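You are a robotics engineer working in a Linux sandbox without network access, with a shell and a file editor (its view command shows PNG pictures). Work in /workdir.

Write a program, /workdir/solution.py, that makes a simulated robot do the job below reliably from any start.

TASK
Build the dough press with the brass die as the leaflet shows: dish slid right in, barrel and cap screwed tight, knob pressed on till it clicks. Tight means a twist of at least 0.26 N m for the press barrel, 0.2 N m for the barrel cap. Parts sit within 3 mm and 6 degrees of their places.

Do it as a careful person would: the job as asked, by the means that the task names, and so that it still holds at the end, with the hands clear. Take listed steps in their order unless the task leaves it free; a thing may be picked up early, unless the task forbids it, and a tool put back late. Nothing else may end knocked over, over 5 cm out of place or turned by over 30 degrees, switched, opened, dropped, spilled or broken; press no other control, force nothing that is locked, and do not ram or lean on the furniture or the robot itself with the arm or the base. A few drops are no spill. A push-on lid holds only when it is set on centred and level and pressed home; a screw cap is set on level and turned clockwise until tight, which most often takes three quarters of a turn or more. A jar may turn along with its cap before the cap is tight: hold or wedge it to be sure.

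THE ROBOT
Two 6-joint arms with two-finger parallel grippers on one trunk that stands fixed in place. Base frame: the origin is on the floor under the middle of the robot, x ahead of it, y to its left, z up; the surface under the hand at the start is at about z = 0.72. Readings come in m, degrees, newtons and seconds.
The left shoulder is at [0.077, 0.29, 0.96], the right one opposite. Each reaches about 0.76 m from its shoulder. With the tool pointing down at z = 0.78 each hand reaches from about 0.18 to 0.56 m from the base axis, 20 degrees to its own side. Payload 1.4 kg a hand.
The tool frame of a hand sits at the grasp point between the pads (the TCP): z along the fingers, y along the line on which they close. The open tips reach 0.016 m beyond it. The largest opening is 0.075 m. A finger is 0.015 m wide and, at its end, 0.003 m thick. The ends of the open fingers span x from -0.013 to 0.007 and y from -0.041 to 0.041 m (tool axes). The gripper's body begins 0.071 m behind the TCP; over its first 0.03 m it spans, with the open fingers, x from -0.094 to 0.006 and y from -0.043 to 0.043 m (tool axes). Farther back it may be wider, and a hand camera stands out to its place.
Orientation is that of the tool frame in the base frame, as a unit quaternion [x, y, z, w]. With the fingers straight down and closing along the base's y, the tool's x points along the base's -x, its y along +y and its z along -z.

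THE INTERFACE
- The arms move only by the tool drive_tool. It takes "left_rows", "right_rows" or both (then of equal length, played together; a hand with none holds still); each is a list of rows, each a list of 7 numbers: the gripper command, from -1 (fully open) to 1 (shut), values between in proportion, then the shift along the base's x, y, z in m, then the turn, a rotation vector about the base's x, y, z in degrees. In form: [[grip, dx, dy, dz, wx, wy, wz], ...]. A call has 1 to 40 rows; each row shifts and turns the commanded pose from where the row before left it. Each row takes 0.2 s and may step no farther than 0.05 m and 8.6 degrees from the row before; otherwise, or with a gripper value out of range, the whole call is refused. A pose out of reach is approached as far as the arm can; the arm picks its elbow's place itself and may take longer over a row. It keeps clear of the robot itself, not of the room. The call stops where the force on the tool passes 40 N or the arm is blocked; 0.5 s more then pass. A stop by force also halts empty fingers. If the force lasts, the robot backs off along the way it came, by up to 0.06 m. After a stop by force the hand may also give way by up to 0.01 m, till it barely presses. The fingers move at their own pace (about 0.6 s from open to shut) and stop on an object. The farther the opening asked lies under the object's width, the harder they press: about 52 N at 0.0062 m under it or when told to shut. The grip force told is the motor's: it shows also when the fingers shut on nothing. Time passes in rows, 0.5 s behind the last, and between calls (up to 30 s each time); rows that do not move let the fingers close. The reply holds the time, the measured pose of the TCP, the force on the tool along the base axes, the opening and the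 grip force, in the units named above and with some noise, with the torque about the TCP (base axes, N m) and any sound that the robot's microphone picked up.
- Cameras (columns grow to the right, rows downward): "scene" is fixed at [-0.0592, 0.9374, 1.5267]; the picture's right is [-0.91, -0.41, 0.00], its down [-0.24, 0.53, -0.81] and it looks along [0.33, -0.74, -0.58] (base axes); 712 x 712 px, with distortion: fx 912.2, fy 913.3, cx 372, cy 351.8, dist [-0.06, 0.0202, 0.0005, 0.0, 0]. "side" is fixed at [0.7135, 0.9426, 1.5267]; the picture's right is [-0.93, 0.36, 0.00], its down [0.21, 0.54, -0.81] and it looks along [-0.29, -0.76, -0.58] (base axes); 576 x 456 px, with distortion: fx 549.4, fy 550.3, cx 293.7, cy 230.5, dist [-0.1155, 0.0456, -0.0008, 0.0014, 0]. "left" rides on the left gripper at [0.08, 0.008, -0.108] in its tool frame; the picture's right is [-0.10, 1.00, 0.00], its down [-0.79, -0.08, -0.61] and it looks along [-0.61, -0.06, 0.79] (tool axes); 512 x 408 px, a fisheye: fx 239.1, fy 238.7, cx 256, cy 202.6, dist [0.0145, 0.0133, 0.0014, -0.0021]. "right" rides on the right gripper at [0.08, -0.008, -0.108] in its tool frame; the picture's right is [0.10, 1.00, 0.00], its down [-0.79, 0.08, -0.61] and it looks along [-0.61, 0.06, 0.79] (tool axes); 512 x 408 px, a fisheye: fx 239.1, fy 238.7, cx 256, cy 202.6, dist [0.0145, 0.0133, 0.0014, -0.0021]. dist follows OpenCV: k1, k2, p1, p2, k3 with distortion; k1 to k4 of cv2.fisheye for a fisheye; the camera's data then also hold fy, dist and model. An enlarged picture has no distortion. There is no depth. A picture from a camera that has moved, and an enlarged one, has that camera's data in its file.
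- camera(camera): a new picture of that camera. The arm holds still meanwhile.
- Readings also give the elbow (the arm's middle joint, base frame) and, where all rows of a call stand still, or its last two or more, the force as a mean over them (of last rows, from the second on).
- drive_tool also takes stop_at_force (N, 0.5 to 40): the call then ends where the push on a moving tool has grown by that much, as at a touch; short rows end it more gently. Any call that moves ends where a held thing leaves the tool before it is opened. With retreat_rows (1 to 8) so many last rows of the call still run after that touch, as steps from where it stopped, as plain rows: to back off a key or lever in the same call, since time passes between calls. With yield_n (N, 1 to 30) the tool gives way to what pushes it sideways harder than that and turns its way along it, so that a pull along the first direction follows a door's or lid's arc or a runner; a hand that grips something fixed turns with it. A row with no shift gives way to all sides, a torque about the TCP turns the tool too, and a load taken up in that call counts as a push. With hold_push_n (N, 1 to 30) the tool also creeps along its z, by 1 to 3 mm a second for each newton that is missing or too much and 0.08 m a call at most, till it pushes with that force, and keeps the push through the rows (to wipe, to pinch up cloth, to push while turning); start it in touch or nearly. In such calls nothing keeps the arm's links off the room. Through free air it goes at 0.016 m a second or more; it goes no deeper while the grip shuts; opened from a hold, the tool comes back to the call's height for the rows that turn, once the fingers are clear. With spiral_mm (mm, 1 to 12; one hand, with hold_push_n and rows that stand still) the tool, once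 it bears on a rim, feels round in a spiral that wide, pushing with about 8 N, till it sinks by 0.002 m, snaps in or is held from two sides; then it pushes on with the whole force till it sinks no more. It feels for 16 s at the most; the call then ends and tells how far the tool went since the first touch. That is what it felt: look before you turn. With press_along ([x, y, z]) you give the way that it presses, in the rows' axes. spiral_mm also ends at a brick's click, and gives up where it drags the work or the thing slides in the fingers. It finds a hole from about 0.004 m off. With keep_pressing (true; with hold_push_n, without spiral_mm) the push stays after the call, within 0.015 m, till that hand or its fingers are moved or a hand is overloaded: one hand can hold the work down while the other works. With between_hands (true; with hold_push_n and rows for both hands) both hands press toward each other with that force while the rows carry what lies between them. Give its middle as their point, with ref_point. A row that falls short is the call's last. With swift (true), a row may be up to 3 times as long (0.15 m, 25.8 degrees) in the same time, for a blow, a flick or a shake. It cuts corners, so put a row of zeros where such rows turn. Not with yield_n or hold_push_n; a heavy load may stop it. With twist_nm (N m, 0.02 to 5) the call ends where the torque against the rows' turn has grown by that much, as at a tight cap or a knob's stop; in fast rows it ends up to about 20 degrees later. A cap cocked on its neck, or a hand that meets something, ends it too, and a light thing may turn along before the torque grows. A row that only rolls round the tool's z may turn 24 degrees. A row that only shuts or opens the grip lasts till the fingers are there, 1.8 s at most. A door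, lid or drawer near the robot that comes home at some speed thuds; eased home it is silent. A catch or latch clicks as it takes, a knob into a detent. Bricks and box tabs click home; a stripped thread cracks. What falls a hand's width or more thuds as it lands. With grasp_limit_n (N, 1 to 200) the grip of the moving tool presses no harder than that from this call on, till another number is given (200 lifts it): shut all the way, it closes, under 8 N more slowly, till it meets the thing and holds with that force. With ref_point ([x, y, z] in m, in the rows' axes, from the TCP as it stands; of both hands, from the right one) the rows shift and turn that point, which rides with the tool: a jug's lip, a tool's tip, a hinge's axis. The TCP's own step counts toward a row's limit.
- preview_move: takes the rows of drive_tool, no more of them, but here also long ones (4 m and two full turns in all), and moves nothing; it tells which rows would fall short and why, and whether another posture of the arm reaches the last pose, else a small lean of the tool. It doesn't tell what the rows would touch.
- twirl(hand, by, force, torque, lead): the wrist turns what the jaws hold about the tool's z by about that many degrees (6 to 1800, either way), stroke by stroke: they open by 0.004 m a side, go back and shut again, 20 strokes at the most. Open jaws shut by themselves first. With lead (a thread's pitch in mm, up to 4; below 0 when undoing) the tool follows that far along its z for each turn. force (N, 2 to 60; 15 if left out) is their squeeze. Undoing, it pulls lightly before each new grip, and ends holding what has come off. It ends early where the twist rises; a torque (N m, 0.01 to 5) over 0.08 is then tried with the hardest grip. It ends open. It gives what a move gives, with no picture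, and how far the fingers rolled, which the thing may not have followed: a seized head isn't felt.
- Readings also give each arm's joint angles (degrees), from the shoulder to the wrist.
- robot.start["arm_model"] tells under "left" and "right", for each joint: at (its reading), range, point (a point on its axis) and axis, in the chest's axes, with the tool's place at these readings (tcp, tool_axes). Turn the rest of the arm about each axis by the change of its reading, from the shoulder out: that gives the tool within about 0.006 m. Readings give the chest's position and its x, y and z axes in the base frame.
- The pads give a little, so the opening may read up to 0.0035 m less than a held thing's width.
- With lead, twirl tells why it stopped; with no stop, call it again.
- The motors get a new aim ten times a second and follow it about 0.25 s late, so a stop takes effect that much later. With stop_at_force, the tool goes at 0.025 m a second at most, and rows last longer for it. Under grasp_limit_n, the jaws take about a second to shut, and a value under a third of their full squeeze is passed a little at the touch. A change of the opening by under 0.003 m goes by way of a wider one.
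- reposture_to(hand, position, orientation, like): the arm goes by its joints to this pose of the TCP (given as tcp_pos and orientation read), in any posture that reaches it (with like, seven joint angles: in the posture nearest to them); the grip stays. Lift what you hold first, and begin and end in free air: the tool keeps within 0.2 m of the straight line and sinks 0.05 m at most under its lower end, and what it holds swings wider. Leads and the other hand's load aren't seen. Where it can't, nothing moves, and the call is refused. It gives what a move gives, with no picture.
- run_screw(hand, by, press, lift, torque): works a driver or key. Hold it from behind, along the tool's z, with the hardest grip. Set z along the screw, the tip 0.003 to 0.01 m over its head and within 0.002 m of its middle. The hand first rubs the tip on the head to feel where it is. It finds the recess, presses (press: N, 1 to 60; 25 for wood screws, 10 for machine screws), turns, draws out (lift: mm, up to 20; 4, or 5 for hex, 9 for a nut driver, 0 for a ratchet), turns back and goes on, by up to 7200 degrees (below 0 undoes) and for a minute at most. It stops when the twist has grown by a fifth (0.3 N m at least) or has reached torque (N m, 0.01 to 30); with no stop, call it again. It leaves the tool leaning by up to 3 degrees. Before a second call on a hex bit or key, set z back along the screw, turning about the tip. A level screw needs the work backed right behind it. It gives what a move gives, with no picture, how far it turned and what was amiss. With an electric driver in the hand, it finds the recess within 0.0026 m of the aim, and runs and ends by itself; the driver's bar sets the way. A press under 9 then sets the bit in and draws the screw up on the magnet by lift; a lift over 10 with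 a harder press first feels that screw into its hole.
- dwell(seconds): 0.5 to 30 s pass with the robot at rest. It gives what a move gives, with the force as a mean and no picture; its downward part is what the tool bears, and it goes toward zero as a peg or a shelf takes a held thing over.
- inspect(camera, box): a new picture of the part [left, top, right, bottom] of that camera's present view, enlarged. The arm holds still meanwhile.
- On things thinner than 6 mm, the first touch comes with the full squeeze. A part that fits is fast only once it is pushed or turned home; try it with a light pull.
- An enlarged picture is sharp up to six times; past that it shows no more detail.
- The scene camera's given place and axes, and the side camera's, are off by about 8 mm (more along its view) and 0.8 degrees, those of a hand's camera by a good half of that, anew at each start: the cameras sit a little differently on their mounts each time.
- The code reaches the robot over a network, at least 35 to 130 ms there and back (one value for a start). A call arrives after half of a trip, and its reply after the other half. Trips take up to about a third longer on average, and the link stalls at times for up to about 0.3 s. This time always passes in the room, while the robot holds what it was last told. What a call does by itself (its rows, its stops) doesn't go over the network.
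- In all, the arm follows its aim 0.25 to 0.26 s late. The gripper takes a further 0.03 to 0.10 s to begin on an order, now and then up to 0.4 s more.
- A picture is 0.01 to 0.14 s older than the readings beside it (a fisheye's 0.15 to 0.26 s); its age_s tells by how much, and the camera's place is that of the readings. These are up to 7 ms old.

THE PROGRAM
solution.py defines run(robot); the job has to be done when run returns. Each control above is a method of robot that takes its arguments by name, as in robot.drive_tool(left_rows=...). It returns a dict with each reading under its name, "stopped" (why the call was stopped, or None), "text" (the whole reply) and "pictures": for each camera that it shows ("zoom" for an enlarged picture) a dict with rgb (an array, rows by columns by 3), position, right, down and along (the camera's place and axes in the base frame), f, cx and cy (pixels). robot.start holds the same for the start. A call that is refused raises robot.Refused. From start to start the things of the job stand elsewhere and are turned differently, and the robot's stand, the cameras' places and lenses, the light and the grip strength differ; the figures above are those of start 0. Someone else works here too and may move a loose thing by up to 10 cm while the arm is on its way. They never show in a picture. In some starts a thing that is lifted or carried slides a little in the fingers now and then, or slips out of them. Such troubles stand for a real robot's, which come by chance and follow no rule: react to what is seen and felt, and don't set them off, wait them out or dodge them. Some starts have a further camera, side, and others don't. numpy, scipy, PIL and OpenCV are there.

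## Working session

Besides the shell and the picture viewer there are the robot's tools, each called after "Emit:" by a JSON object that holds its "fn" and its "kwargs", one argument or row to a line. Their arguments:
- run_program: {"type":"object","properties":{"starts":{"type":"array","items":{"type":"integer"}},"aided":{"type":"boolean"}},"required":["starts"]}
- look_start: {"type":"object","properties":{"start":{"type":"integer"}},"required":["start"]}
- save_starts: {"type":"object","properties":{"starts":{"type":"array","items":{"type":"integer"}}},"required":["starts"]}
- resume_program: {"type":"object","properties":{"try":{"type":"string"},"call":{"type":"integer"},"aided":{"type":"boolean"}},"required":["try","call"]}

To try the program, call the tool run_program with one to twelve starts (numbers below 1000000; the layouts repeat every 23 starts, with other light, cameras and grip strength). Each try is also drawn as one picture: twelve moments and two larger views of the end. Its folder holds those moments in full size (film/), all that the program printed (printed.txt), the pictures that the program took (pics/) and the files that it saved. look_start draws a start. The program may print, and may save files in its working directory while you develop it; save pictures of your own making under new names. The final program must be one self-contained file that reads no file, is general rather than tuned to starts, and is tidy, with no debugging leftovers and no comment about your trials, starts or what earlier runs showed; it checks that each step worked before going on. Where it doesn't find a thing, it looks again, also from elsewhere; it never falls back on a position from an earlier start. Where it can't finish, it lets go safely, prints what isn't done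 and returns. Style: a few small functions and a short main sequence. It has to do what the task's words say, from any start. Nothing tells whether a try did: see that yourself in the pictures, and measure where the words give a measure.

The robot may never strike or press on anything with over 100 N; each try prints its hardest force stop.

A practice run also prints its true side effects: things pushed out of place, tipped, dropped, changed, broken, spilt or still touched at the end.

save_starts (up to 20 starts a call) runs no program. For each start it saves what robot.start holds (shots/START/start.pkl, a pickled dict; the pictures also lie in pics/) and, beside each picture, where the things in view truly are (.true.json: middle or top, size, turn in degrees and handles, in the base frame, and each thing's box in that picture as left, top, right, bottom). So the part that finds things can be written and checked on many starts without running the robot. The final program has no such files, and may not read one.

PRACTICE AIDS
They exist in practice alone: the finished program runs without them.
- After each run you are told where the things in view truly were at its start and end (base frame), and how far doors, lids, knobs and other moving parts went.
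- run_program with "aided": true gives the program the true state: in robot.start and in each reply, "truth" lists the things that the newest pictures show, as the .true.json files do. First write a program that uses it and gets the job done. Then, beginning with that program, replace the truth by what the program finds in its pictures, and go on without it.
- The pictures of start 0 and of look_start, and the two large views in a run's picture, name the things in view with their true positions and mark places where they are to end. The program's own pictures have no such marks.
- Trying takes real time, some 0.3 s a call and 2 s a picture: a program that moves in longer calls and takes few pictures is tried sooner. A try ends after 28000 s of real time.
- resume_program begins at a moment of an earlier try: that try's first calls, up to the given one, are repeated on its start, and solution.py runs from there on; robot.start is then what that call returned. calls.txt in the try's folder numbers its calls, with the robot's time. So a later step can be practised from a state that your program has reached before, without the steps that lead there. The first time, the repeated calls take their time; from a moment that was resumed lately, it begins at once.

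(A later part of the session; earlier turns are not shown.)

```bash
cd /workdir && cat src/6_*.py src/7_*.py
```

```text
# ---------------------------------------------------------------- finding things

FOUND = 0.5     # the share of its outlines at which a thing counts as seen where it is expected,
SURE = 0.62     # and where it is not
NEAR = 2.9      # millimetres within which a part counts as in its place
RAISED = 0.012  # the height of the gasket's rest
LOOKOUTS = [(0.47, 0.03), (0.45, 0.22), (0.44, -0.22), (0.55, 0.3), (0.52, -0.33), (0.36, 0.1), (0.36, -0.1),
            (0.58, 0.12), (0.56, -0.12), (0.36, 0.38), (0.36, -0.38)]


def bulk(name, pose):
    return apply(pose, THINGS[name].skin)


def candidates(view, name, middle, stray):
    """The poses round the middle that best show the thing's colours, the best first."""
    span, likely = np.arange(-0.27, 0.27, 0.003), []
    grid = middle + np.array(list(product(span, span, [RAISED * (name == 'gasket' and not stray)])))
    for pose, patches in appearances(name, stray):
        spots, scores = grid, 1 - norm(grid - middle, axis=1)
        for points, colour in patches:
            scores = scores * view.shows(spots[:, None] + apply(pose, points), colour)
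            spots, scores = spots[scores > 0.06], scores[scores > 0.06]
        likely += [(score, spot, pose) for score, spot in zip(scores, spots)]
    while likely:
        _, best, pose = max(likely, key=lambda entry: entry[0])
        yield best, shifted(pose, best)
        likely = [entry for entry in likely if norm(entry[1] - best) > 0.04]


def resting(name, pose):
    """The doubt about the pose of a loose thing."""
    return doubt(8, 4, 5) if tilt(pose) else doubt(8, 2.5, 0.5, 8 if len(THINGS[name].yaws) > 1 else 0.1)


def locate(bench, arm, name):
    """Measures a loose thing afresh."""
    place = bench.places[name]
    pose, share = bench.measure(arm.look(bulk(name, place), 0.02), name, resting(name, place), place)
    if share < FOUND:
        raise bench.lose(name)
    bench.note(name, pose)


def rest_under(view, gasket):
    """The rest's pose: the turn in which its bars show the sharpest edges."""
    def sharpness(rest):
        bars = np.array([[(x, y, 12) for y in range(-30, 31, 2)] for x in (-17, -9, 9, 17)]) * MM
        sides = [sample(view.rgb, view.project(apply(rest, bars + [x * MM, 0, 0]))) for x in (-0.9, 0.9)]
        return np.nan_to_num(norm(sides[0] - sides[1], axis=-1)).clip(0, 25).sum()

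    return max((frame(gasket[:3, 3] - RAISED * UP, spin(yaw)) for yaw in range(0, 180, 2)), key=sharpness)


def perforated(view, pose):
    """Whether a dark disc shows the noodle die's ring of eight holes."""
    rings = view.project(apply(pose, np.array([lathe((radius, 12)) for radius in (11, 12.5, 14)])))
    shade = np.log(np.nan_to_num(sample(view.rgb, rings)).sum(2) + 12)
    return abs(np.fft.rfft(shade, norm='forward')[:, 8]).max() > 0.12


def identify(bench, arm, name, likely, stray):
    """Looks closely at a likely pose, and notes what is there; a stray part may also lean."""
    guesses = [likely @ frame(rotation=spin(yaw)) for yaw in THINGS[name].yaws]
    view = arm.look(np.vstack([bulk(name, guess) for guess in guesses]), 0.02)
    doubts = doubt(15, 10, 10) if stray else resting(name, likely) if arm.calibrated else doubt(25, 25, 3.5, 10)
    if name in ('knob', 'noodle die'):
        name = 'noodle die' if perforated(view, bench.measure(view, 'noodle die', doubts, *guesses)[0]) else 'knob'
    pose, share = bench.measure(view, name, doubts, *guesses)
    if len(guesses) > 1 or stray:
        pose, share = bench.measure(view, name, doubts, pose)
    if share > SURE and not bench.knows(name):
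        bench.note(name, pose if stray else shifted(pose, UP * (likely - pose)[2, 3]))
        if name == 'gasket' and not stray:
            bench.note('rest', rest_under(view, bench.places[name]))


def survey(bench, middle, names):
    """Looks at the table round the middle, and closely at whatever seems to be one of the named things."""
    arm = bench.arms[int(middle[1] < 0)]
    bench.reach(arm, bench.viewpoint(arm, frame(middle), 0, 20, 0.4), 0.004)
    whole = arm.look()
    for name in names:
        stray = name in bench.places and name != 'stand'
        for other, pose in bench.things().items():
            if stray and other not in bench.unsure and THINGS[other].colour == THINGS[name].colour:
                whole.cover_thing(THINGS[other], pose)
        free = (pose for spot, pose in candidates(whole, name, middle, stray)
                if bench.is_free(spot, ['rest', 'stand'][:1 + stray]))
        for likely in islice(free, 3 if stray else 2):
            if not bench.knows(name):
                identify(bench, arm, name, likely, stray)


def search(bench, needed, also=()):
    """Surveys where the needed things last were, then from one lookout after another, till they are found."""
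    for x, y in [bench.places[name][:2, 3] for name in needed if name in bench.unsure] + LOOKOUTS:
        missing = [name for name in needed if not bench.knows(name)]
        if missing:
            bench.floor = max(OVERHEAD, TABLE + bench.press().top * MM * ('stand' in missing) + 0.02)
            survey(bench, np.array([x, y, TABLE]), [*missing, *also])
    for name in needed:
        if not bench.knows(name):
            raise Trouble(f'the {name} cannot be found')


def see_press(bench, view, name, pose, doubts):
    """Corrects the stand's place from a view of the press with a part, at the pose, on or over it."""
    view.cover_thing(THINGS[name], pose)
    height, view.screens = min(THINGS[name].rest, THINGS['cap'].rest), []
    if sum(len(spots) for _, spots, _, _ in view.outlines(bench.press(), bench.stand())) < 50:
        return
    origin, share = view.fit(bench.press(height), doubts, bench.on_axis(height))
    if share < FOUND - 0.1:
        raise bench.lose('stand')
    bench.note('stand', origin)
    bench.note('stand', bench.on_axis(-height))


def line_up(bench, arm, doubts):
    """Measures the held part, and the press under it, in one picture; looks wider if the part has slid."""
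    name, ring = arm.load, apply(bench.on_axis(min(THINGS[arm.load].rim, 186)), lathe((30, 0)))
    lower_end = THINGS[name].skin[THINGS[name].skin[:, 2] < 0.03]
    for scale, margin, enough in ((1, 0.006, SURE), (5, 0.04, FOUND)):
        view = arm.look(np.vstack([apply(arm.held(), lower_end), ring]), margin)
        pose, share = bench.measure(view, name, arm.sliding(scale), arm.held())
        if share > enough:
            arm.hold = inv(arm.pose()) @ pose
            return see_press(bench, view, name, pose, doubts)
    raise Trouble(f'the {name} does not sit in the fingers as it should')


def over_seat(bench, arm, name):
    """How many millimetres over its seat a part lies on the press; infinite if it is askew or not there."""
    thing, top = THINGS[name], frame(UP * THINGS[name].top * MM)
    guess = shifted(bench.home(name), UP * (thing.rest - thing.seat) / 2 * MM)
    view = arm.look(np.vstack([bulk(name, guess), apply(bench.on_axis(min(thing.seat, 75)), lathe((35, 0)))]), 0.01)
    for scale, enough in ((1, SURE), (3, SURE), (0.5, FOUND)):
        pose, share = bench.measure(view, name, scale * doubt(4, 5, 3, 3 if name == 'dish' else 0.1), guess)
        if share > enough:
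            break
    else:
        bench.unsure.add(name)
        return np.inf
    bench.note(name, pose)
    see_press(bench, view, name, pose, doubt(4, 4, 1, 2))
    miss, sight = offset(pose @ top, bench.home(name) @ top)[:3] / MM, unit((pose @ top - view.pose)[:3, 3])
    # A picture tells little about the distance along its line of sight, so that takes up what it can.
    x, y, z = miss - sight * np.clip(miss[:2] @ sight[:2] / (sight[:2] @ sight[:2] + 0.05), -4, 4)
    askew = offset(pose, bench.home(name))[3:] * [1, 1, name == 'dish']
    return z if np.hypot(x, y) < NEAR and z > -NEAR and np.degrees(norm(askew)) < 4.5 else np.inf


# ---------------------------------------------------------------- calibration

def solve_errors(bench, stand_sights, finger_sights):
    """Finds both arms' errors, and the stand's place, that explain all sights; returns the worst miss."""
    first, lift = bench.stand(), frame(UP * 0.06)
    tips = np.array([PAD + [0, side * OPEN / 2, 0] for side in (-1, 1)])

    def unpack(values):
        errors = USUAL_ERRORS + values[3:].reshape(2, -1) * ERROR_SPREAD
        return dict(zip(bench.arms, errors)), nudged(first, np.r_[values[:2] * 0.1, 0, 0, 0, values[2]])

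    def misses(values):
        errors, stand = unpack(values)
        rows = [offset(arm.actual(read, errors[arm]) @ arm.eye(errors[arm]) @ seen @ lift, stand @ lift)
                / doubt(1, 1, 0.3).diagonal() for arm, read, seen in stand_sights]
        rows += [(apply(arm.eye(errors[arm]) @ seen, tips) - tips).ravel() / (0.4 * MM) for arm, seen in finger_sights]
        return np.concatenate([*rows, values])

    result = least_squares(misses, np.zeros(3 + 2 * len(USUAL_ERRORS)), method='lm', max_nfev=150)
    errors, bench.places['stand'] = unpack(result.x)
    for arm in bench.arms:
        arm.errors = errors[arm]
    return abs(result.fun).max()


def calibrate(bench):
    """Has each hand look at the stand from several sides, and at its own fingertips."""
    stand_sights, finger_sights, worst = [], [], np.inf
    views = (0, 12, 0.34), (40, 25, 0.33), (0, 40, 0.35), (-40, 25, 0.32), (0, 10, 0.28), (20, 20, 0.38), (-20, 30, 0.38)
    for arm in bench.arms:
        for swing, lean, away in views:
            bench.reach(arm, bench.viewpoint(arm, bench.on_axis(30), swing, lean, away))
            if sum(sight[0] is arm for sight in finger_sights) < 2:
                tips = fingertips(float(arm.sense('finger_gap')))
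                view = arm.look(apply(arm.pose(), np.vstack([points for points, _ in tips.edges])), 0.012, fingers=True)
                pose, share = view.fit(tips, doubt(5, 5, 0.5), arm.pose())
                if share > FOUND:
                    finger_sights.append((arm, inv(view.pose) @ pose))
            view = arm.look(bulk('stand', bench.stand()), 0.02)
            pose, share = view.fit(THINGS['stand'], doubt(20, 20, 3.5, 6), bench.stand())
            if share > SURE:
                stand_sights.append((arm, arm.read(), inv(view.pose) @ pose))
                worst = solve_errors(bench, stand_sights, finger_sights)
            if sum(sight[0] is arm for sight in stand_sights) == 5:
                break
        else:
            worst = np.inf
        if worst > 4.5:
            bench.unsure.add('stand')
            raise Trouble(f'the {arm.side} arm could not be calibrated')
        arm.calibrated = True


# ---------------------------------------------------------------- the steps

# Where a part is tried on the press, one after the other: millimetres ahead of the hand and across.
TRIES = [(0, 0), (0, 0), (-1, 0), (1, 0), (0, 1), (0, -1), (-2, 0), (2, 0), (-1.5, 1.5), (1.5, -1.5), (-1.5, -1.5),
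         (1.5, 1.5), (-3, 0), (3, 0)]


def take(bench, arm, name, grasp):
    """Grips a part with the tool at grasp in the part's frame, and lifts it free."""
    thing, planned = THINGS[name], bench.places[name]
    bench.reach(arm, drawn_back(planned @ grasp, max(thing.top - thing.tip + 20, 50) * MM), (thing.width + 22) * MM)
    for back in (0.015, 0):
        locate(bench, arm, name)
        if norm(offset(bench.places[name], planned)[:3]) > 0.015:
            raise Trouble(f'the {name} has been moved')
        goal = drawn_back(bench.places[name] @ grasp, back)
        arm.move(goal)
        arm.settle(goal, 1.5 if back else 0.7)
    bench.unsure.add(name)
    miss = (inv(arm.pose()) @ bench.places[name] - inv(grasp))[:3, 3]
    arm.grip(name, shifted(inv(grasp), miss * [1, 0, 1]))
    arm.shift(UP * (30 + bench.at_press(planned) * max(thing.rim - thing.seat - 10, 0)) * MM)
    arm.check_grip()


def over(arm, spot, height, by=0):
    """The tool pose that holds the part upright, so many millimetres over a spot, and turned by so many degrees."""
    return frame(spot + UP * height * MM, spin(by) @ righted(arm.held()[:3, :3])) @ inv(arm.hold)


def set_down(bench, arm):
    """Stands the held part on the table, on a free spot where a thing has stood before."""
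    name = arm.load
    balls = np.vstack([hand_balls(arm.opening + 0.014), as_balls(arm.hold, THINGS[name].skin)]) + [0, 0, 0, 0.005]
    spot, by = cheapest([(bench.risk(arm, [over(arm, spot, height, by) for height in (8, 50)], balls, [name])
                          + 5 * norm(spot - arm.held()[:3, 3]) + (by / 90) ** 2, spot, by)
                         for spot in bench.origins.values() if bench.is_free(spot, [name])
                         for by in range(-180, 180, 20)], 'table')
    bench.travel(arm, over(arm, spot, hover(name) - THINGS[name].rim, by))
    arm.feel(spot)
    bench.note(name, frame(np.r_[arm.held()[:2, 3], TABLE], righted(arm.held()[:3, :3])))
    arm.let_go()


def put_on(bench, arm, by):
    """Sets the held part on the press; where it catches, it is lifted and tried a little to the side."""
    name, thing = arm.load, THINGS[arm.load]
    bench.travel(arm, over(arm, bench.axis(), hover(name), by))
    line_up(bench, arm, doubt(6, 3, 1, 4))
    arm.way_out = [arm.pose()]
    arm.move(over(arm, bench.axis(), thing.rim + 8))
    arm.settle(over(arm, bench.axis(), thing.rim + 6), 1.5)
    line_up(bench, arm, doubt(2, 2, 1, 2))
    height, tries = thing.rim + 1, list(TRIES)
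    while tries:
        spot = bench.axis() + spin(arm.yaw(arm.pose())) @ [*tries.pop(0), 0] * MM
        arm.settle(over(arm, spot, height + 3), 0.6)
        before, height = height, thing.rest + arm.feel(spot + UP * thing.rest * MM)
        if height > thing.rest + thing.play:
            line_up(bench, arm, doubt(2, 2, 1, 2))
            height = (arm.held()[2, 3] - bench.axis()[2]) / MM
        if height < thing.rest + thing.play:
            return
        if height < before - 10:
            tries = list(TRIES)
    raise Trouble(f'the {name} does not go into its place')


def slide_dish(bench, arm, entry):
    """Carries the dish in under the ring, lowers it one side first, feels for the rail, and slides it to the stop."""
    def carrying(x, y, z, rotation=np.eye(3)):
        return bench.home('dish') @ frame((x, y, z), rotation) @ inv(arm.hold)

    def feel_to(axis, value, way, firmness):
        spot[axis] = value
        spot[axis] -= way * MM * arm.feel(apply(bench.home('dish'), spot), way * bench.stand()[:3, axis], firmness)

    bench.travel(arm, carrying(*entry))
    line_up(bench, arm, doubt(6, 3, 1, 4))
    arm.settle(carrying(*entry), 2.5)
    arm.way_out = [carrying(0, -SLIDE, OVER_RAILS), carrying(*entry)]
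    arm.move(arm.way_out[0])
    arm.settle(carrying(0, -SLIDE, 0.016), 2)
    line_up(bench, arm, doubt(2, 2, 1, 2))
    low = np.sign(inv(arm.hold)[0, 3])
    spot = np.array([-low * 0.007, -SLIDE, 0.016])
    arm.settle(carrying(*spot, rolled(inv(arm.hold))), 1.5)
    feel_to(2, 0, -1, 3)
    feel_to(0, low * 0.001, low, 4)
    if abs(spot[0]) > 0.005:
        raise Trouble('the dish does not go between the rails')
    spot[0] -= low * 0.001
    arm.settle(carrying(*spot[:2], 0.003), 1.5, 4)
    feel_to(2, 0, -1, 2)
    feel_to(1, 0, 1, 4)


def place(bench, name):
    """Fetches a part and lays it in its place; returns the arm that did it."""
    search(bench, [name])
    bench.floor = TABLE
    bench.unsure.add(name)
    if tilt(bench.places[name]) > 45:
        arm, grasp = plan_toppled(bench, name)
        take(bench, arm, name, grasp)
        set_down(bench, arm)
    arm, grasp, plan = plan_dish(bench) if name == 'dish' else plan_round(bench, name)
    take(bench, arm, name, grasp)
    (slide_dish if name == 'dish' else put_on)(bench, arm, plan)
    arm.let_go()
    return arm


def stroke(arm, axis, degrees, **options):
    """Turns the hand clockwise round an upright axis."""
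    start = arm.pose()
    turns = np.linspace(0, -degrees, int(np.ceil(degrees / 5)) + 1)
    return arm.follow([swung(start, axis, spin(angle)) for angle in turns], **options)


def is_tight(arm, axis):
    """Goes on by a few degrees at a time; tells whether the twist grows to well over what is asked."""
    for count in range(10):
        stroke(arm, axis, 2.5)
        twist = arm.sense('wrist_torque')[2]
        if twist > 0.5 or (twist < 0.15 and count > 2):
            break
    return twist > 0.5


def screw(bench, arm, name, height, lean, first, last):
    """Turns a part on the press clockwise, stroke by stroke, till it is tight."""
    thing = THINGS[name]
    for _ in range(1800 // int(first - last)):
        arm.settle(gripping(name, bench.on_axis(height), first, lean), 1, 4)
        arm.grip(name, inv(arm.pose()) @ bench.on_axis(height))
        if stroke(arm, bench.axis(), first - last, twist_nm=0.25) and is_tight(arm, bench.axis()):
            return arm.let_go()
        height = max(height - (first - last) / 180, thing.seat)
        arm.spread((thing.width + 16) * MM)
        yaws = np.linspace(arm.yaw(arm.pose()), first, 7)
        arm.move(*(gripping(name, bench.on_axis(height), yaw, lean) for yaw in yaws), pace=0.012)
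    raise Trouble(f'the {name} does not come tight')


def press_home(bench, arm, height, lean, yaw):
    """Presses the knob harder and harder till it snaps on."""
    arm.settle(gripping('knob', bench.on_axis(height), yaw, lean))
    arm.grip('knob', inv(arm.pose()) @ bench.on_axis(height))
    arm.feel(bench.home('knob')[:3, 3], firmness=11)
    arm.let_go()


def fasten(bench, name):
    """Screws or presses a part that lies loose on the press; returns the arm that did it."""
    thing, (arm, lean, first, last) = THINGS[name], plan_strokes(bench, name)
    first = first if name in SCREWED else (first + last) / 2
    above = max(thing.top - thing.tip + 20, 50) * MM
    bench.reach(arm, drawn_back(gripping(name, bench.on_axis(thing.rest), first, lean), above), (thing.width + 16) * MM)
    height = thing.seat + over_seat(bench, arm, name)
    if height > thing.rest + thing.play + 1:
        raise Trouble(f'the {name} does not lie ready')
    arm.move(gripping(name, bench.on_axis(height), first, lean))
    if name in SCREWED:
        screw(bench, arm, name, height, lean, first, last)
    else:
        press_home(bench, arm, height, lean, first)
    return arm


def lies_ready(bench, name):
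    """Whether an earlier attempt has left the part in its place, if only loosely."""
    if bench.knows(name) and not bench.at_press(bench.places[name]):
        return False
    thing, arm = THINGS[name], min(bench.arms, key=lambda arm: norm(arm.base - bench.axis()))
    bench.reach(arm, bench.viewpoint(arm, bench.on_axis(thing.rest), 0, 20, 0.24))
    return over_seat(bench, arm, name) < thing.rest - thing.seat + NEAR


def fit_part(bench, name):
    thing = THINGS[name]
    search(bench, ['stand'])
    if not lies_ready(bench, name) and over_seat(bench, place(bench, name), name) > thing.rest - thing.seat + NEAR:
        raise Trouble(f'the {name} does not lie in its place')
    bench.floor = TABLE
    loose = name in SCREWED or name == 'knob' and not any('snap' in arm.heard for arm in bench.arms)
    if loose and over_seat(bench, fasten(bench, name), name) > NEAR:
        raise Trouble(f'the {name} is not home')
    del bench.places[name]
    bench.built.append(name)


def prepare(bench):
    search(bench, ['stand'])
    if not all(arm.calibrated for arm in bench.arms):
        calibrate(bench)
    search(bench, PARTS, ['noodle die'])


# ---------------------------------------------------------------- when a step has not worked

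def clear_hands(bench):
    """Leaves both hands empty and above the things."""
    for arm in bench.arms:
        if arm.load and arm.way_out:
            arm.move(*arm.way_out)
        if arm.load and arm.load in bench.unsure:
            with suppress(Trouble):
                set_down(bench, arm)
        if arm.load and arm.load in bench.unsure:
            with suppress(Trouble):
                arm.feel(np.r_[arm.held()[:2, 3], TABLE])
        if arm.load:
            arm.let_go()
        if arm.pose()[2, 3] < TABLE + 0.2 or bench.built and bench.at_press(arm.pose()):
            arm.move(raised(arm, drawn_back(arm.pose(), 0.04), 0.2, 0))


def attempt(bench, step, *arguments):
    """Does a step; where it goes wrong, frees the hands and begins it afresh."""
    for tries_left in range(5, -1, -1):
        try:
            return step(bench, *arguments)
        except Trouble:
            clear_hands(bench)
            if not tries_left:
                raise


def run(robot):
    bench = Bench(robot)
    try:
        attempt(bench, prepare)
        for name in PARTS:
            attempt(bench, fit_part, name)
        for arm in bench.arms:
            attempt(bench, Bench.park, arm)
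    except Trouble as trouble:
        print(f'Stopped: {trouble}. Not fitted: {", ".join(PARTS[len(bench.built):]) or "none"}.')
```

```bash
cd /workdir && cat src/3_vision.py; cat dev/dbg.py dev/full.py dev/plans.py dev/tr.sh dev/dishlog.py dev/sq.py build.sh
```

```text
# ---------------------------------------------------------------- seeing

BLUR = 0.18 * MM    # how exactly the shapes are known
SCATTER = np.random.default_rng(0).normal(size=(360, 6))


def doubt(level, upward, degrees, yaw=None):
    """How far a guessed pose may be off, from millimetres and degrees: each column is one likely step."""
    return np.diag([level * MM, level * MM, upward * MM, *np.radians([degrees, degrees, yaw or degrees])])


def wood_colour(rgb):
    pixels = rgb.reshape(-1, 3).astype(np.float32)
    warm, yellow = -np.diff(np.log(pixels + 4)).T
    return np.median(pixels[(warm > 0.05) & (warm < 0.45) & (yellow > 0.28) & (yellow < 0.9) & (pixels[:, 0] > 70)], 0)


def sample(image, pixels):
    return cv2.remap(image, pixels.astype(np.float32), None, cv2.INTER_LINEAR,
                     borderMode=cv2.BORDER_CONSTANT, borderValue=(np.nan,) * 3)


def project(lens, rays):
    """Pixels of points given in the camera's frame."""
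    if lens.get('model') == 'fisheye':
        radius = np.hypot(rays[..., 0], rays[..., 1]) + 1e-9
        angle = np.arctan2(radius, rays[..., 2])
        gain = angle * np.polyval([*lens['dist'][::-1], 1], angle ** 2) / radius
    else:
        gain = 1 / np.maximum(rays[..., 2], 1e-3)
    return rays[..., :2] * gain[..., None] * [lens['f'], lens.get('fy', lens['f'])] + [lens['cx'], lens['cy']]


def camera_pose(picture):
    axes = np.c_[picture['right'], picture['down'], picture['along']]
    return frame(picture['position'], Rotation.from_matrix(axes).as_matrix())


class View:
    """A picture, its camera's pose, and maps of the parts' colours judged against the table's wood."""

    def __init__(self, picture, pose, wood):
        self.lens, self.pose = picture, pose
        self.rgb = picture['rgb'].astype(np.float32)
        self.clear = np.ones(self.rgb.shape[:2], np.float32)
        self.screens = []   # (pose, solids) that may stand in front of what is fitted
        self.edges = {}
        smooth = np.log(cv2.GaussianBlur(self.rgb, (0, 0), 0.7) + 4)
        red, green, blue = np.moveaxis(smooth - np.log(wood + 4), -1, 0)
        warm, yellow, light = red - green, green - blue, smooth.max(2) - np.log(wood[0])
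        self.maps = {
            'red': ramp(warm, 0.2, 0.45) * ramp(yellow, 0.35, 0.1),
            'grey': ramp(yellow, -0.12, -0.35) * ramp(warm, 0.1, -0.08),
            'blue': ramp(warm + yellow, -1.0, -1.4),
            'brass': ramp(yellow - warm, 0.12, 0.4),
            'dark': ramp(light, -0.55, -1.0),
            'wood': ramp(abs(warm), 0.25, 0.12) * ramp(abs(yellow), 0.3, 0.15) * ramp(light, -1.2, -0.7),
            'light': blue,
            'any': np.zeros_like(light),
        }

    def colour(self, name):
        return 1 - self.maps[name[1:]] if name[0] == '-' else self.maps[name]

    def project(self, points):
        return project(self.lens, (points - self.pose[:3, 3]) @ self.pose[:3, :3])

    def scale(self, point):
        """Pixels to the metre at the point."""
        return self.lens['f'] / max((point - self.pose[:3, 3]) @ self.pose[:3, 2], 0.05)

    def cover(self, points):
        """Leaves out what lies behind the hull of these points."""
        hull = cv2.convexHull(self.project(points).clip(-3000, 3000).astype(np.int32))
        cv2.fillConvexPoly(self.clear, hull, 0)

    def cover_thing(self, thing, pose):
        for part in thing.solids:
            self.cover(apply(pose, surface(part)))

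    def shows(self, groups, colour):
        """How much of the colour each group of points shows; hidden points count little."""
        image = np.pad(np.where(self.clear > 0, self.colour(colour), 0.25), 1, constant_values=0.25)
        pixels = (self.project(groups) + 1.5).astype(int).clip(0, np.array(image.shape[::-1]) - 1)
        return image[pixels[..., 1], pixels[..., 0]].mean(-1)

    def sees(self, points, screens):
        """Which of the points are in the picture and not hidden."""
        seen = sample(self.clear, self.project(points)[None])[0] > 0.5
        steps = np.linspace(0.1, 0.8, 24)[:, None, None] ** 2
        for screen in screens:
            seen[seen] = distance(points[seen] * (1 - steps) + self.pose[:3, 3] * steps, *screen).min(0) > -0.4 * MM
        return seen

    def has_colour(self, thing, pose):
        points = apply(pose, thing.skin * [0.93, 0.93, 1])
        points = points[self.sees(points, self.screens)]
        return len(points) > 0 and self.shows(points, thing.colour) > 0.25

    def outline(self, points, pose, solids, spacing=4):
        """What is visible of the points' outline: spots on it, their pixels, and the outward normals."""
        pixels = self.project(apply(pose, points))
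        hull = cv2.convexHull(pixels.astype(np.float32), returnPoints=False)[:, 0]
        hull = np.r_[hull, hull[0]]
        sides = np.diff(pixels[hull], axis=0)
        lengths = norm(sides, axis=1)
        run = np.r_[0, np.cumsum(lengths)]
        marks = np.arange(0, run[-1], max(spacing, run[-1] / 300))
        side = np.searchsorted(run, marks, side='right') - 1
        share = ((marks - run[side]) / lengths[side])[:, None]
        spots = points[hull[side]] * (1 - share) + points[hull[side + 1]] * share
        pixels, normals = self.project(apply(pose, spots)), sides[side, ::-1] * [1, -1] / lengths[side, None]
        seen = self.sees(apply(pose, spots), [(pose, solids), *self.screens] if solids else ())
        return spots[seen], pixels[seen], normals[seen]

    def find_edges(self, colour, pixels, normals, reach):
        """The best edge of the colour within reach along each normal, and how distinct it is."""
        steps = np.arange(-reach - 4, reach + 4.1, 0.5)
        line = pixels[:, None] + steps[:, None] * normals[:, None]
        slope = np.nan_to_num(norm(gaussian_filter1d(sample(self.rgb, line), 1.5, axis=1, order=1), axis=2))
        score = slope / (slope + 8) * (1 - 0.5 * (steps / reach) ** 2) * (abs(steps) <= reach)
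        fall = -gaussian_filter1d(sample(self.colour(colour), line), 3, axis=1, order=1, truncate=2.6)
        score *= np.nan_to_num(7.5 * fall).clip(0.5, 1)
        rows, best = np.arange(len(score)), score.argmax(1).clip(4, len(steps) - 5)
        strength = score[rows, best]
        best += slope[rows[:, None], best[:, None] + np.arange(-3, 4)].argmax(1) - 3
        before, peak, after = (slope[rows, best + k] for k in (-1, 0, 1))
        fine = np.clip((before - after) / np.minimum(before - 2 * peak + after, -1e-9), -2, 2) / 4
        return pixels + (steps[best] + fine)[:, None] * normals, strength

    def outlines(self, thing, pose, spacing=4):
        outlines = [(colour, *self.outline(points, pose, thing.solids, spacing)) for points, colour in thing.edges]
        return [outline for outline in outlines if len(outline[1])]

    def edge_maps(self, cell):
        """For eight directions, how much each cell of the picture stands out as an edge."""
        if cell not in self.edges:
            down, right = np.gradient(cv2.GaussianBlur(self.rgb, (0, 0), 0.9), axis=(0, 1))
            maps = []
            for angle in np.arange(8, dtype=np.float32) * np.pi / 8:
                cos, sin = np.cos(angle), np.sin(angle)
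                slope = (norm(right * cos + down * sin, axis=2) - 1.5 * norm(down * cos - right * sin, axis=2)).clip(0)
                edge = cv2.dilate(slope / (slope + 4), np.ones((cell | 1,) * 2))[::cell, ::cell]
                maps.append(np.pad(cv2.GaussianBlur(edge, (0, 0), 0.6) - cv2.GaussianBlur(edge, (0, 0), 3), 40))
            self.edges[cell] = np.array(maps)
        return self.edges[cell]

    def hunches(self, thing, guess, doubt, count):
        """Trial poses round the guess, each shifted across the picture to where it meets most edges."""
        outlines = self.outlines(thing, guess, 8)
        if not outlines:
            return
        spots, normals = (np.vstack([outline[k] for outline in outlines]) for k in (1, 3))
        directions = np.round(np.arctan2(normals[:, 1], normals[:, 0]) * 8 / np.pi).astype(int) % 8
        scale = self.scale(apply(guess, spots.mean(0)))
        cell = int(np.clip(norm(doubt[:3], axis=1).max() * scale / 6, 2, 5))
        windows = sliding_window_view(self.edge_maps(cell), (41, 41), axis=(1, 2))
        shifts = np.array(list(product(range(-20, 21), repeat=2))) @ self.pose[:3, 1::-1].T * cell / scale
        strains = shifts @ inv(doubt)[:, :3].T
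        for trial in SCATTER[:count]:
            pose = nudged(guess, doubt @ trial)
            x, y = (self.project(apply(pose, spots)) / cell + 20.5).astype(int).T
            scores = windows[directions, y.clip(0, windows.shape[1] - 1), x.clip(0, windows.shape[2] - 1)].mean(0).ravel()
            scores -= 0.001 * ((trial + strains) ** 2).sum(1)
            yield scores.max(), shifted(pose, shifts[scores.argmax()]), guess

    def refine(self, thing, pose, guess, doubt):
        """Draws the outlines on to the nearest edges; returns a score, the pose and the share of them on an edge."""
        prior, blur = inv(doubt @ doubt.T), max(BLUR * self.scale(guess[:3, 3]), 1)
        for band in np.array([7, 5, 3, 3]) * blur:
            found = [(spots, normals, *self.find_edges(colour, pixels, normals, band))
                     for colour, spots, pixels, normals in self.outlines(thing, pose)]
            if not found:
                return -1, guess, 0
            spots, normals, marks, strength = map(np.concatenate, zip(*found))
            trust, scale = np.where(strength > 0.06, np.minimum(strength / 0.25, 1), 0), max(band / 8, 0.4)

            def misses(trial):
                return ((self.project(apply(trial, spots)) - marks) * normals).sum(1)

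            for slack in (3, 1, 1, 1):
                miss = misses(pose)
                slopes = np.array([misses(nudged(pose, 1e-5 * axis)) - miss for axis in np.eye(6)]) / 1e-5
                weighted = slopes * trust / (1 + (miss / scale / slack) ** 2) / (4 * scale) ** 2
                pose = nudged(pose, -np.linalg.solve(weighted @ slopes.T + prior,
                                                     weighted @ miss + prior @ offset(pose, guess)))
        share = np.sum((abs(misses(pose)) < blur) * ramp(trust, 0, 0.45)) / max(len(spots), 60)
        share *= not thing.patches or self.has_colour(thing, pose)
        return share - 0.004 * offset(pose, guess) @ prior @ offset(pose, guess), pose, share

    def fit(self, thing, doubt, *guesses):
        """The pose near one of the guesses that suits the picture best, and the share of its outlines that is seen."""
        count = max(len(SCATTER) // len(guesses), 50)
        hunches = [hunch for guess in guesses for hunch in self.hunches(thing, guess, doubt, count)]
        best = sorted(hunches, key=lambda hunch: -hunch[0])[:6]
        starts = [(guesses[0], guesses[0])] + [(pose, guess) for _, pose, guess in best]
        return max((self.refine(thing, *start, doubt) for start in starts), key=lambda fit: fit[0])[1:]




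# ======== debugging wrapper (development only)
import pickle, sys, time, traceback
np.set_printoptions(precision=2, suppress=True, linewidth=220)
LOG = open('log.txt', 'w'); REC = []; TRUTH = {}; COUNT = [0]; CLOCK = [0]
NAMES={'press stand':'stand','catch dish':'dish','stick die':'die','noodle die':'noodle die','press gasket':'gasket','gasket rest':'rest','press barrel':'barrel','press plunger':'plunger','barrel cap':'cap','palm knob':'knob','leaflet':'leaflet'}
def log(*a): print(*a, file=LOG, flush=True)
def mmdeg(v): return np.r_[v[:3]*1e3, np.degrees(v[3:])]
def true_places():
    out={}
    for n,t in TRUTH.items():
        T=frame([*t['centre'][:2],t['foot_top_z'][0]],spin(t['yaw'])); out[n]=T@frame([0,-.0965,0],spin(90)) if n=='leaflet' else T@frame([0,.005,0]) if n=='stand' else T
    return out
def note_truth(r):
    for t in r.get('truth') or []:
        if t['name'] in NAMES:
            n=NAMES[t['name']]; o=TRUTH.get(n); held=BENCH[0] is not None and n in [a.load for a in BENCH[0].arms]
            if o and not held and not o.get('held') and (norm(np.subtract(o['centre'],t['centre']))>.0025 or abs(o['tilt']-t['tilt'])>3 or n=='stand' and abs(o['yaw']-t['yaw'])>1): log('   MOVED',n,o['centre'],o['yaw'],'@',o['call'],'->',t['centre'],t['yaw'],'tilt',t['tilt'],'@',COUNT[0])
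            TRUTH[n]=dict(t,call=COUNT[0],held=held)
def say_truth(*names):
    for n in names:
        t=TRUTH.get(n)
        if t: log('   TRUE',n,t['centre'],'yaw',t['yaw'],'tilt',t['tilt'],t['foot_top_z'],'@',t['call'],{k:v for k,v in t.items() if k not in('name','centre','yaw','tilt','foot_top_z','call','box','size','held')})
class Spy:
    def __init__(s,robot): s._r=robot; s.start=robot.start; s.Refused=robot.Refused; note_truth(robot.start)
    def __getattr__(s,name):
        def call(**k):
            r=getattr(s._r,name)(**k); COUNT[0]+=1; note_truth(r)
            if 'time' in r:
                CLOCK[0]=r['time']
                h=k.get('hand') or ('left' if 'left_rows' in k else 'right'); rows=k.get(h+'_rows',[])
                extra=[l for l in r['text'].split('\n') if not l.startswith(('left_','right_','time','chest','truth','left joints','right joints')) and l.strip()]
                log(f"#{COUNT[0]} {r['time']} {h[0]} n{len(rows)}",{a:(np.round(b,3).tolist() if not isinstance(b,str) else b) for a,b in k.items() if 'rows' not in a} or '','p',np.round(np.array(r[h+'_tcp_pos'])*1e3,1).tolist(),'F',r[h+'_contact_force'],'T',r[h+'_wrist_torque'],'gap %.1f'%(r[h+'_finger_gap']*1e3),r[h+'_grasp_force'],'STOP '+str(r['stopped']) if r['stopped'] else '',' '.join(extra)[:400])
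            return r
        return call
_init=View.__init__
def _spy_init(s,picture,pose,wood):
    _init(s,picture,pose,wood); s.rec=dict(pic={k:v for k,v in picture.items() if k!='rgb'},jpg=cv2.imencode('.png',picture['rgb'])[1],pose=pose,wood=wood,call=COUNT[0],fits=[],truth={k:dict(v) for k,v in TRUTH.items()},tag=TAG[0]); REC.append(s.rec)
View.__init__=_spy_init
TAG=['']
def tag(t): TAG[0]=t; log('==',t)
_fit=View.fit
def _spy_fit(s,thing,doubt,*g):
    out=_fit(s,thing,doubt,*g); name=next((n for n,t in THINGS.items() if t is thing),'press' if thing.solids else 'tips'); guess=min(g,key=lambda x:norm(offset(x,out[0])*[30,30,30,1,1,1]))
    s.rec['fits'].append(dict(name=name,thing=(thing.solids,thing.edges) if name not in THINGS else None,guess=guess,guesses=g,doubt=doubt,out=out,screens=list(s.screens),clear=np.packbits(s.clear>0)))
    tp=true_places().get(name); e=''
    if tp is not None and 'stand' in BENCH[0].places and 'stand' in TRUTH: e='err '+str(((out[0]-tp)[:3,3]-(BENCH[0].stand()-true_places()['stand'])[:3,3]).round(4)*1e3)
    log(f'   pic {len(REC)-1} fit {name} share {out[1]:.2f} moved',mmdeg(offset(out[0],guess)).round(1),'at',(out[0][:3,3]*1e3).round(1),e); return out
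View.fit=_spy_fit
BENCH=[None]
_binit=Bench.__init__
def _spy_binit(s,r): _binit(s,r); BENCH[0]=s
Bench.__init__=_spy_binit
def _wrap(n):
    f=globals().get(n)
    if f is None: return
    def g(*a,**k):
        what=[x for x in a if isinstance(x,(str,list,tuple)) and len(str(x))<30]; old=TAG[0]; tag(n+' '+' '.join(map(str,what)) if what else n)
        try:
            r=f(*a,**k)
            if n.startswith('plan_'): log('   ->',[x.side if isinstance(x,Arm) else (round(float(x)) if not isinstance(x,np.ndarray) else 'lean %.0f yaw %.0f'%(np.degrees(np.arccos(-x[2,2])),heading(-x[:3,0]))) for x in r] if n!='plan_dish' else (r[0].side,(r[1][:3,3]*1e3).round(),'lean %.0f'%np.degrees(np.arccos(-r[1][2,2])),r[2]))
            if n=='over_seat': log('   -> %.1f'%r)
            if n in('put_on','slide_dish','screw','press_home'): say_truth(*[x for x in ('stand',BENCH[0].arms[0].load or BENCH[0].arms[1].load or a[2]) if isinstance(x,str)])
            return r
        finally: TAG[0]=old
    globals()[n]=g
for _n in 'survey lies_ready calibrate take put_on slide_dish screw fasten press_home over_seat plan_round plan_dish plan_toppled plan_strokes clear_hands set_down'.split():
    if _n!='lies_ready': _wrap(_n)
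_sh=Arm.shift; FEEL=[None]
def _spy_sh(a,s):
    r=_sh(a,s)
    if FEEL[0] is not None and a.load: end,way=FEEL[0]; d=a.held()[:3,3]-end; log('   height %.1f lateral'%(-d@way*1e3),(across(d,way)*1e3).round(1),'s',(a.strain*1e3).round())
    return r
Arm.shift=_spy_sh
_feel=Arm.feel
def _spy_feel(a,end,way=-UP,*r,**k):
    FEEL[0]=end,way
    try: h=_feel(a,end,way,*r,**k)
    finally: FEEL[0]=None
    log('   LOWERED %.1f'%h); return h
Arm.feel=_spy_feel
_lu=line_up
def line_up(bench,arm,d):
    h=arm.hold; _lu(bench,arm,d); m=mmdeg(offset(arm.hold,h))
    if norm(m[:3])>4 or norm(m[3:])>4: log('   SLID',arm.load,m.round())
_cheap=cheapest
def cheapest(plans,name):
    c=round(min([p[0] for p in plans]+[999]),1)
    if name!='goal' or c>8: log('   cost',name,c)
    return _cheap(plans,name)
_solve=solve_errors
def solve_errors(*a):
    w=_solve(*a); log('   worst %.1f'%w); return w
def _tinit(s,m): Exception.__init__(s,m); log('TROUBLE',m)
Trouble.__init__=_tinit
_fitpart=fit_part
def fit_part(bench,name):
    _fitpart(bench,name); checkpoint(bench,name)
_prep=prepare
def prepare(bench):
    _prep(bench); T=true_places()
    if 'stand' in T: log('found',' '.join(n[:3]+str(mmdeg(offset(p,bench.stand()@inv(T['stand'])@T[n]))[[0,1,5] if n in('dish','leaflet','rest') else [0,1]].round().astype(int)) for n,p in bench.places.items() if n in T and n!='stand'))
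    checkpoint(bench,'prep')
_run=run
def checkpoint(bench,name):
    pickle.dump(dict(arms=[{k:v for k,v in vars(a).items() if k not in('robot','state')} for a in bench.arms],bench={k:v for k,v in vars(bench).items() if k!='arms'},count=COUNT[0],truth=TRUTH),open(f'state_{name}.pkl','wb')); log('CHECKPOINT',name,'call',COUNT[0])
def restore(robot,path):
    D=pickle.load(open(path,'rb')); bench=Bench.__new__(Bench); vars(bench).update(D['bench']); bench.arms=[]; COUNT[0]=D['count']; TRUTH.update(D['truth'])
    for d in D['arms']:
        a=Arm.__new__(Arm); vars(a).update(d); a.robot=robot; a.state=robot.start; bench.arms.append(a)
    BENCH[0]=bench
    return bench
def finish():
    pickle.dump(REC,open('rec.pkl','wb')); log('END calls',COUNT[0],'cpu',round(time.process_time()))
def guarded(f):
    def run(robot):
        try: f(Spy(robot))
        except Exception:
            log(traceback.format_exc()); print(traceback.format_exc()[-300:])
        finish()
    return run
@guarded
def run(robot): _run(robot)
exec(open('/workdir/dev/load.py').read())
import time
C=[]
_c=cheapest
def cheapest(plans,name):
    C.append(min([p[0] for p in plans]+[999])); p=min(plans,key=lambda p:p[0]); return list(p[1:])
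def setpose(a,T):
    r=a.reading(T); a.state=dict(a.state); a.state[a.side+'_tcp_pos']=r[:3,3]; a.state[a.side+'_orientation']=Rotation.from_matrix(r[:3,:3]).as_quat()
for k in (map(int,sys.argv[1:]) if sys.argv[1:] else range(23)):
    b=Bench(fake(k)); b.places=layout(k); lf=b.places.pop('leaflet',None); b.floor=TABLE; b.origins={n:p[:3,3] for n,p in b.places.items()}; s=f'{k:2d}'; t=time.time()
    for n in ORDER:
        a,g,plan=plan_dish(b) if n=='dish' else plan_round(b,n); th=THINGS[n]
        s+=f' |{n[:3]}'+(f' c{C[-1]:.0f} l{np.degrees(np.arccos(-g[2,2])):.0f}' if n=='dish' else '')
        if n=='dish': s+=f' {g[0,3]*1e3:.0f},{g[1,3]*1e3:.0f} e{plan[0]*1e3:.0f},{plan[1]*1e3:.0f}'
        a.opening=min((th.width+22)*MM,OPEN); b.way(a,drawn_back(b.places[n]@g,max(th.top-th.tip+20,50)*MM)); w1=C[-1]
        setpose(a,shifted(b.places[n]@g,UP*.022)); a.load=n; a.hold=inv(g); a.opening=th.width*MM
        goal=b.home(n)@frame(plan)@g if n=='dish' else over(a,b.axis(),hover(n),plan)
        pth=along([a.pose(),*b.way(a,goal)],.02); w2=C[-1]; oh=min((p@a.hold)[0,3] for p in pth)-b.origins['noodle die'][0]+.09; s+=f' E{oh*1e3:.0f}'*bool(oh<.08); s+=f' H{(max(p[2,3] for p in pth)-goal[2,3])*1e3:.0f}'; a.load=None
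        if max(w1,w2)>6: s+=f' W{w1:.0f},{w2:.0f}'
        setpose(a,drawn_back(b.home(n)@g if n=='dish' else shifted(goal,-UP*(hover(n)-th.seat)*MM),max(th.top-th.tip+30,50)*MM))
        if 0:
            a2,l,f,la=plan_strokes(b,n); s+=f' S{a2.side[0]}{l},{f-la:.0f}'
        del b.places[n]; b.built.append(n)
    print(s,f'{time.time()-t:.0f}s',flush=True)
#!/bin/bash
for d in /workdir/runs/$1_start*; do echo -n "${d##*start}: "; grep -E "TROUBLE|Traceback|== set_down|== plan_toppled|SLID|MOVED|left the tool" $d/log.txt | sed 's/^\(#[0-9]*\).*stopped in row \([0-9]*\).*left the tool.*/\1 SLIPOUT row \2/; s/TROUBLE the /T:/; s/is not between the fingers/notbetween/; s/is not where it was/gone/; s/== //; s/  */ /g; s/^ //; s/\[ /[/g; s/\. / /g; s/, /,/g' | uniq -c | sed 's/^ *1 //; s/^ *//' | tr '\n' ';' | cut -c1-${2:-600}; echo; done
import sys,re
for r in sys.argv[1:]:
    on=False; s=''
    for l in open(f'/workdir/runs/{r}/log.txt'):
        if l.startswith('== slide_dish'): on=True; s+=f'\n{r}: '; continue
        if l.startswith(('== plan_round','== clear_hands','CHECKPOINT dish')): on=False
        if not on: continue
        m=re.match(r'\s+height (\S+) lateral \[(.*?)\]',l)
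        if m: s+=m[1]+' '
        elif 'LOWERED' in l: s+='| '
        elif 'fit dish' in l: s+='<%s e%s> '%(re.search(r'share (\S+)',l)[1],re.sub(r'\s+',' ',l.split('err')[-1].strip()))
        elif 'TRUE dish' in l: s+=' TRUE '+re.sub(r'@.*','',l.strip()[10:])
        elif 'TROUBLE' in l or '->' in l and 'MOVED' not in l: s+=l.strip()+' '
    print(s)
import sys,re
# sq.py run [from-text>... [max lines]] [-v]
a=sys.argv[1:]; verbose='-v' in a; a=[x for x in a if x!='-v']
out=[]
for l in open(f'/workdir/runs/{a[0]}/log.txt'):
    l=re.sub(r'head pan,tilt: \[.*?\]','',l).rstrip()
    m=re.match(r'\s+TRUE (\w+) \[(.*?)\] yaw (\S+) tilt (\S+) \[(.*?)\]',l)
    if m: out[-1]+=f" |{m[1][:3]} {[round(float(x)*1e3) for x in m[2].split(',')]} y{float(m[3]):.0f} t{m[4]}".replace(', ',','); continue
    if l.startswith('keys'): continue
    if l.startswith('#'):
        if not verbose and not re.search('STOP|heard|push|spiral|reach',l): continue
        l=re.sub(r'\.\d(?=[,\]] ?[-\dF])','',l,count=3).replace(', ',',').replace("'",'').replace(',press_along: [0,0,-1]','').replace('the commanded pose is now the measured one','').replace('stopped in ','')[:190]
        l=re.sub(r'^(#\d+) \S+',r'\1',l); l=re.sub(r'STOP row (\d+) \(\w+ hand\): the torque.*',r'TQ\1',l)
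    l=re.sub(r'(?<=\S) +',' ',l).replace('[ ','[').replace(' ]',']').replace(' fit ',' ').replace(' share ',' ').replace('np.float64',''); l=re.sub(r' at \[.*?\]','',l).strip()
    l=re.sub(r'(\d)\.(?=[ \]])',r'\1',l); l=re.sub(r'-0(?=[ \]])','0',l); l=re.sub(r'(\.\d\d)\d+',r'\1',l)
    if l.startswith('height'):
        if verbose: out[-1]+=' h'+l[7:].replace(' lateral ','')
    elif l.startswith(('cost','->','worst','LOWERED')) and out: out[-1]+='; '+l.replace('LOWERED ','L')
    elif l.startswith('MOVED') and not verbose: pass
    elif l.startswith('pic') and not verbose:
        l=re.sub(r' moved \[.*?\]','',l) if ' err ' in l else re.sub(r'moved \[(\S+ \S+ \S+).*?\]',r'm[\1]',l)
        out[-1]+=' <'+l[4:].replace(' 0.',' .').replace(' err ',' e')+'>'
    else: out.append(l)
i=0
if len(a)>1:
    for key in a[1].split('>'):
        i=next((k for k,l in enumerate(out) if k>i and key in l),i)
print('\n'.join(out[i:i+(int(a[2]) if len(a)>2 else 60)]))
#!/bin/bash
# ./build.sh            -> final program;  ./build.sh dev/exp.py -> with debugging wrapper and that experiment
cd /workdir
if [ -z "$1" ]; then cat src/[1-9]_*.py > solution.py; else cat src/[1-9]_*.py dev/dbg.py "$@" > solution.py; fi
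python3 -m py_compile solution.py && wc -l solution.py
```

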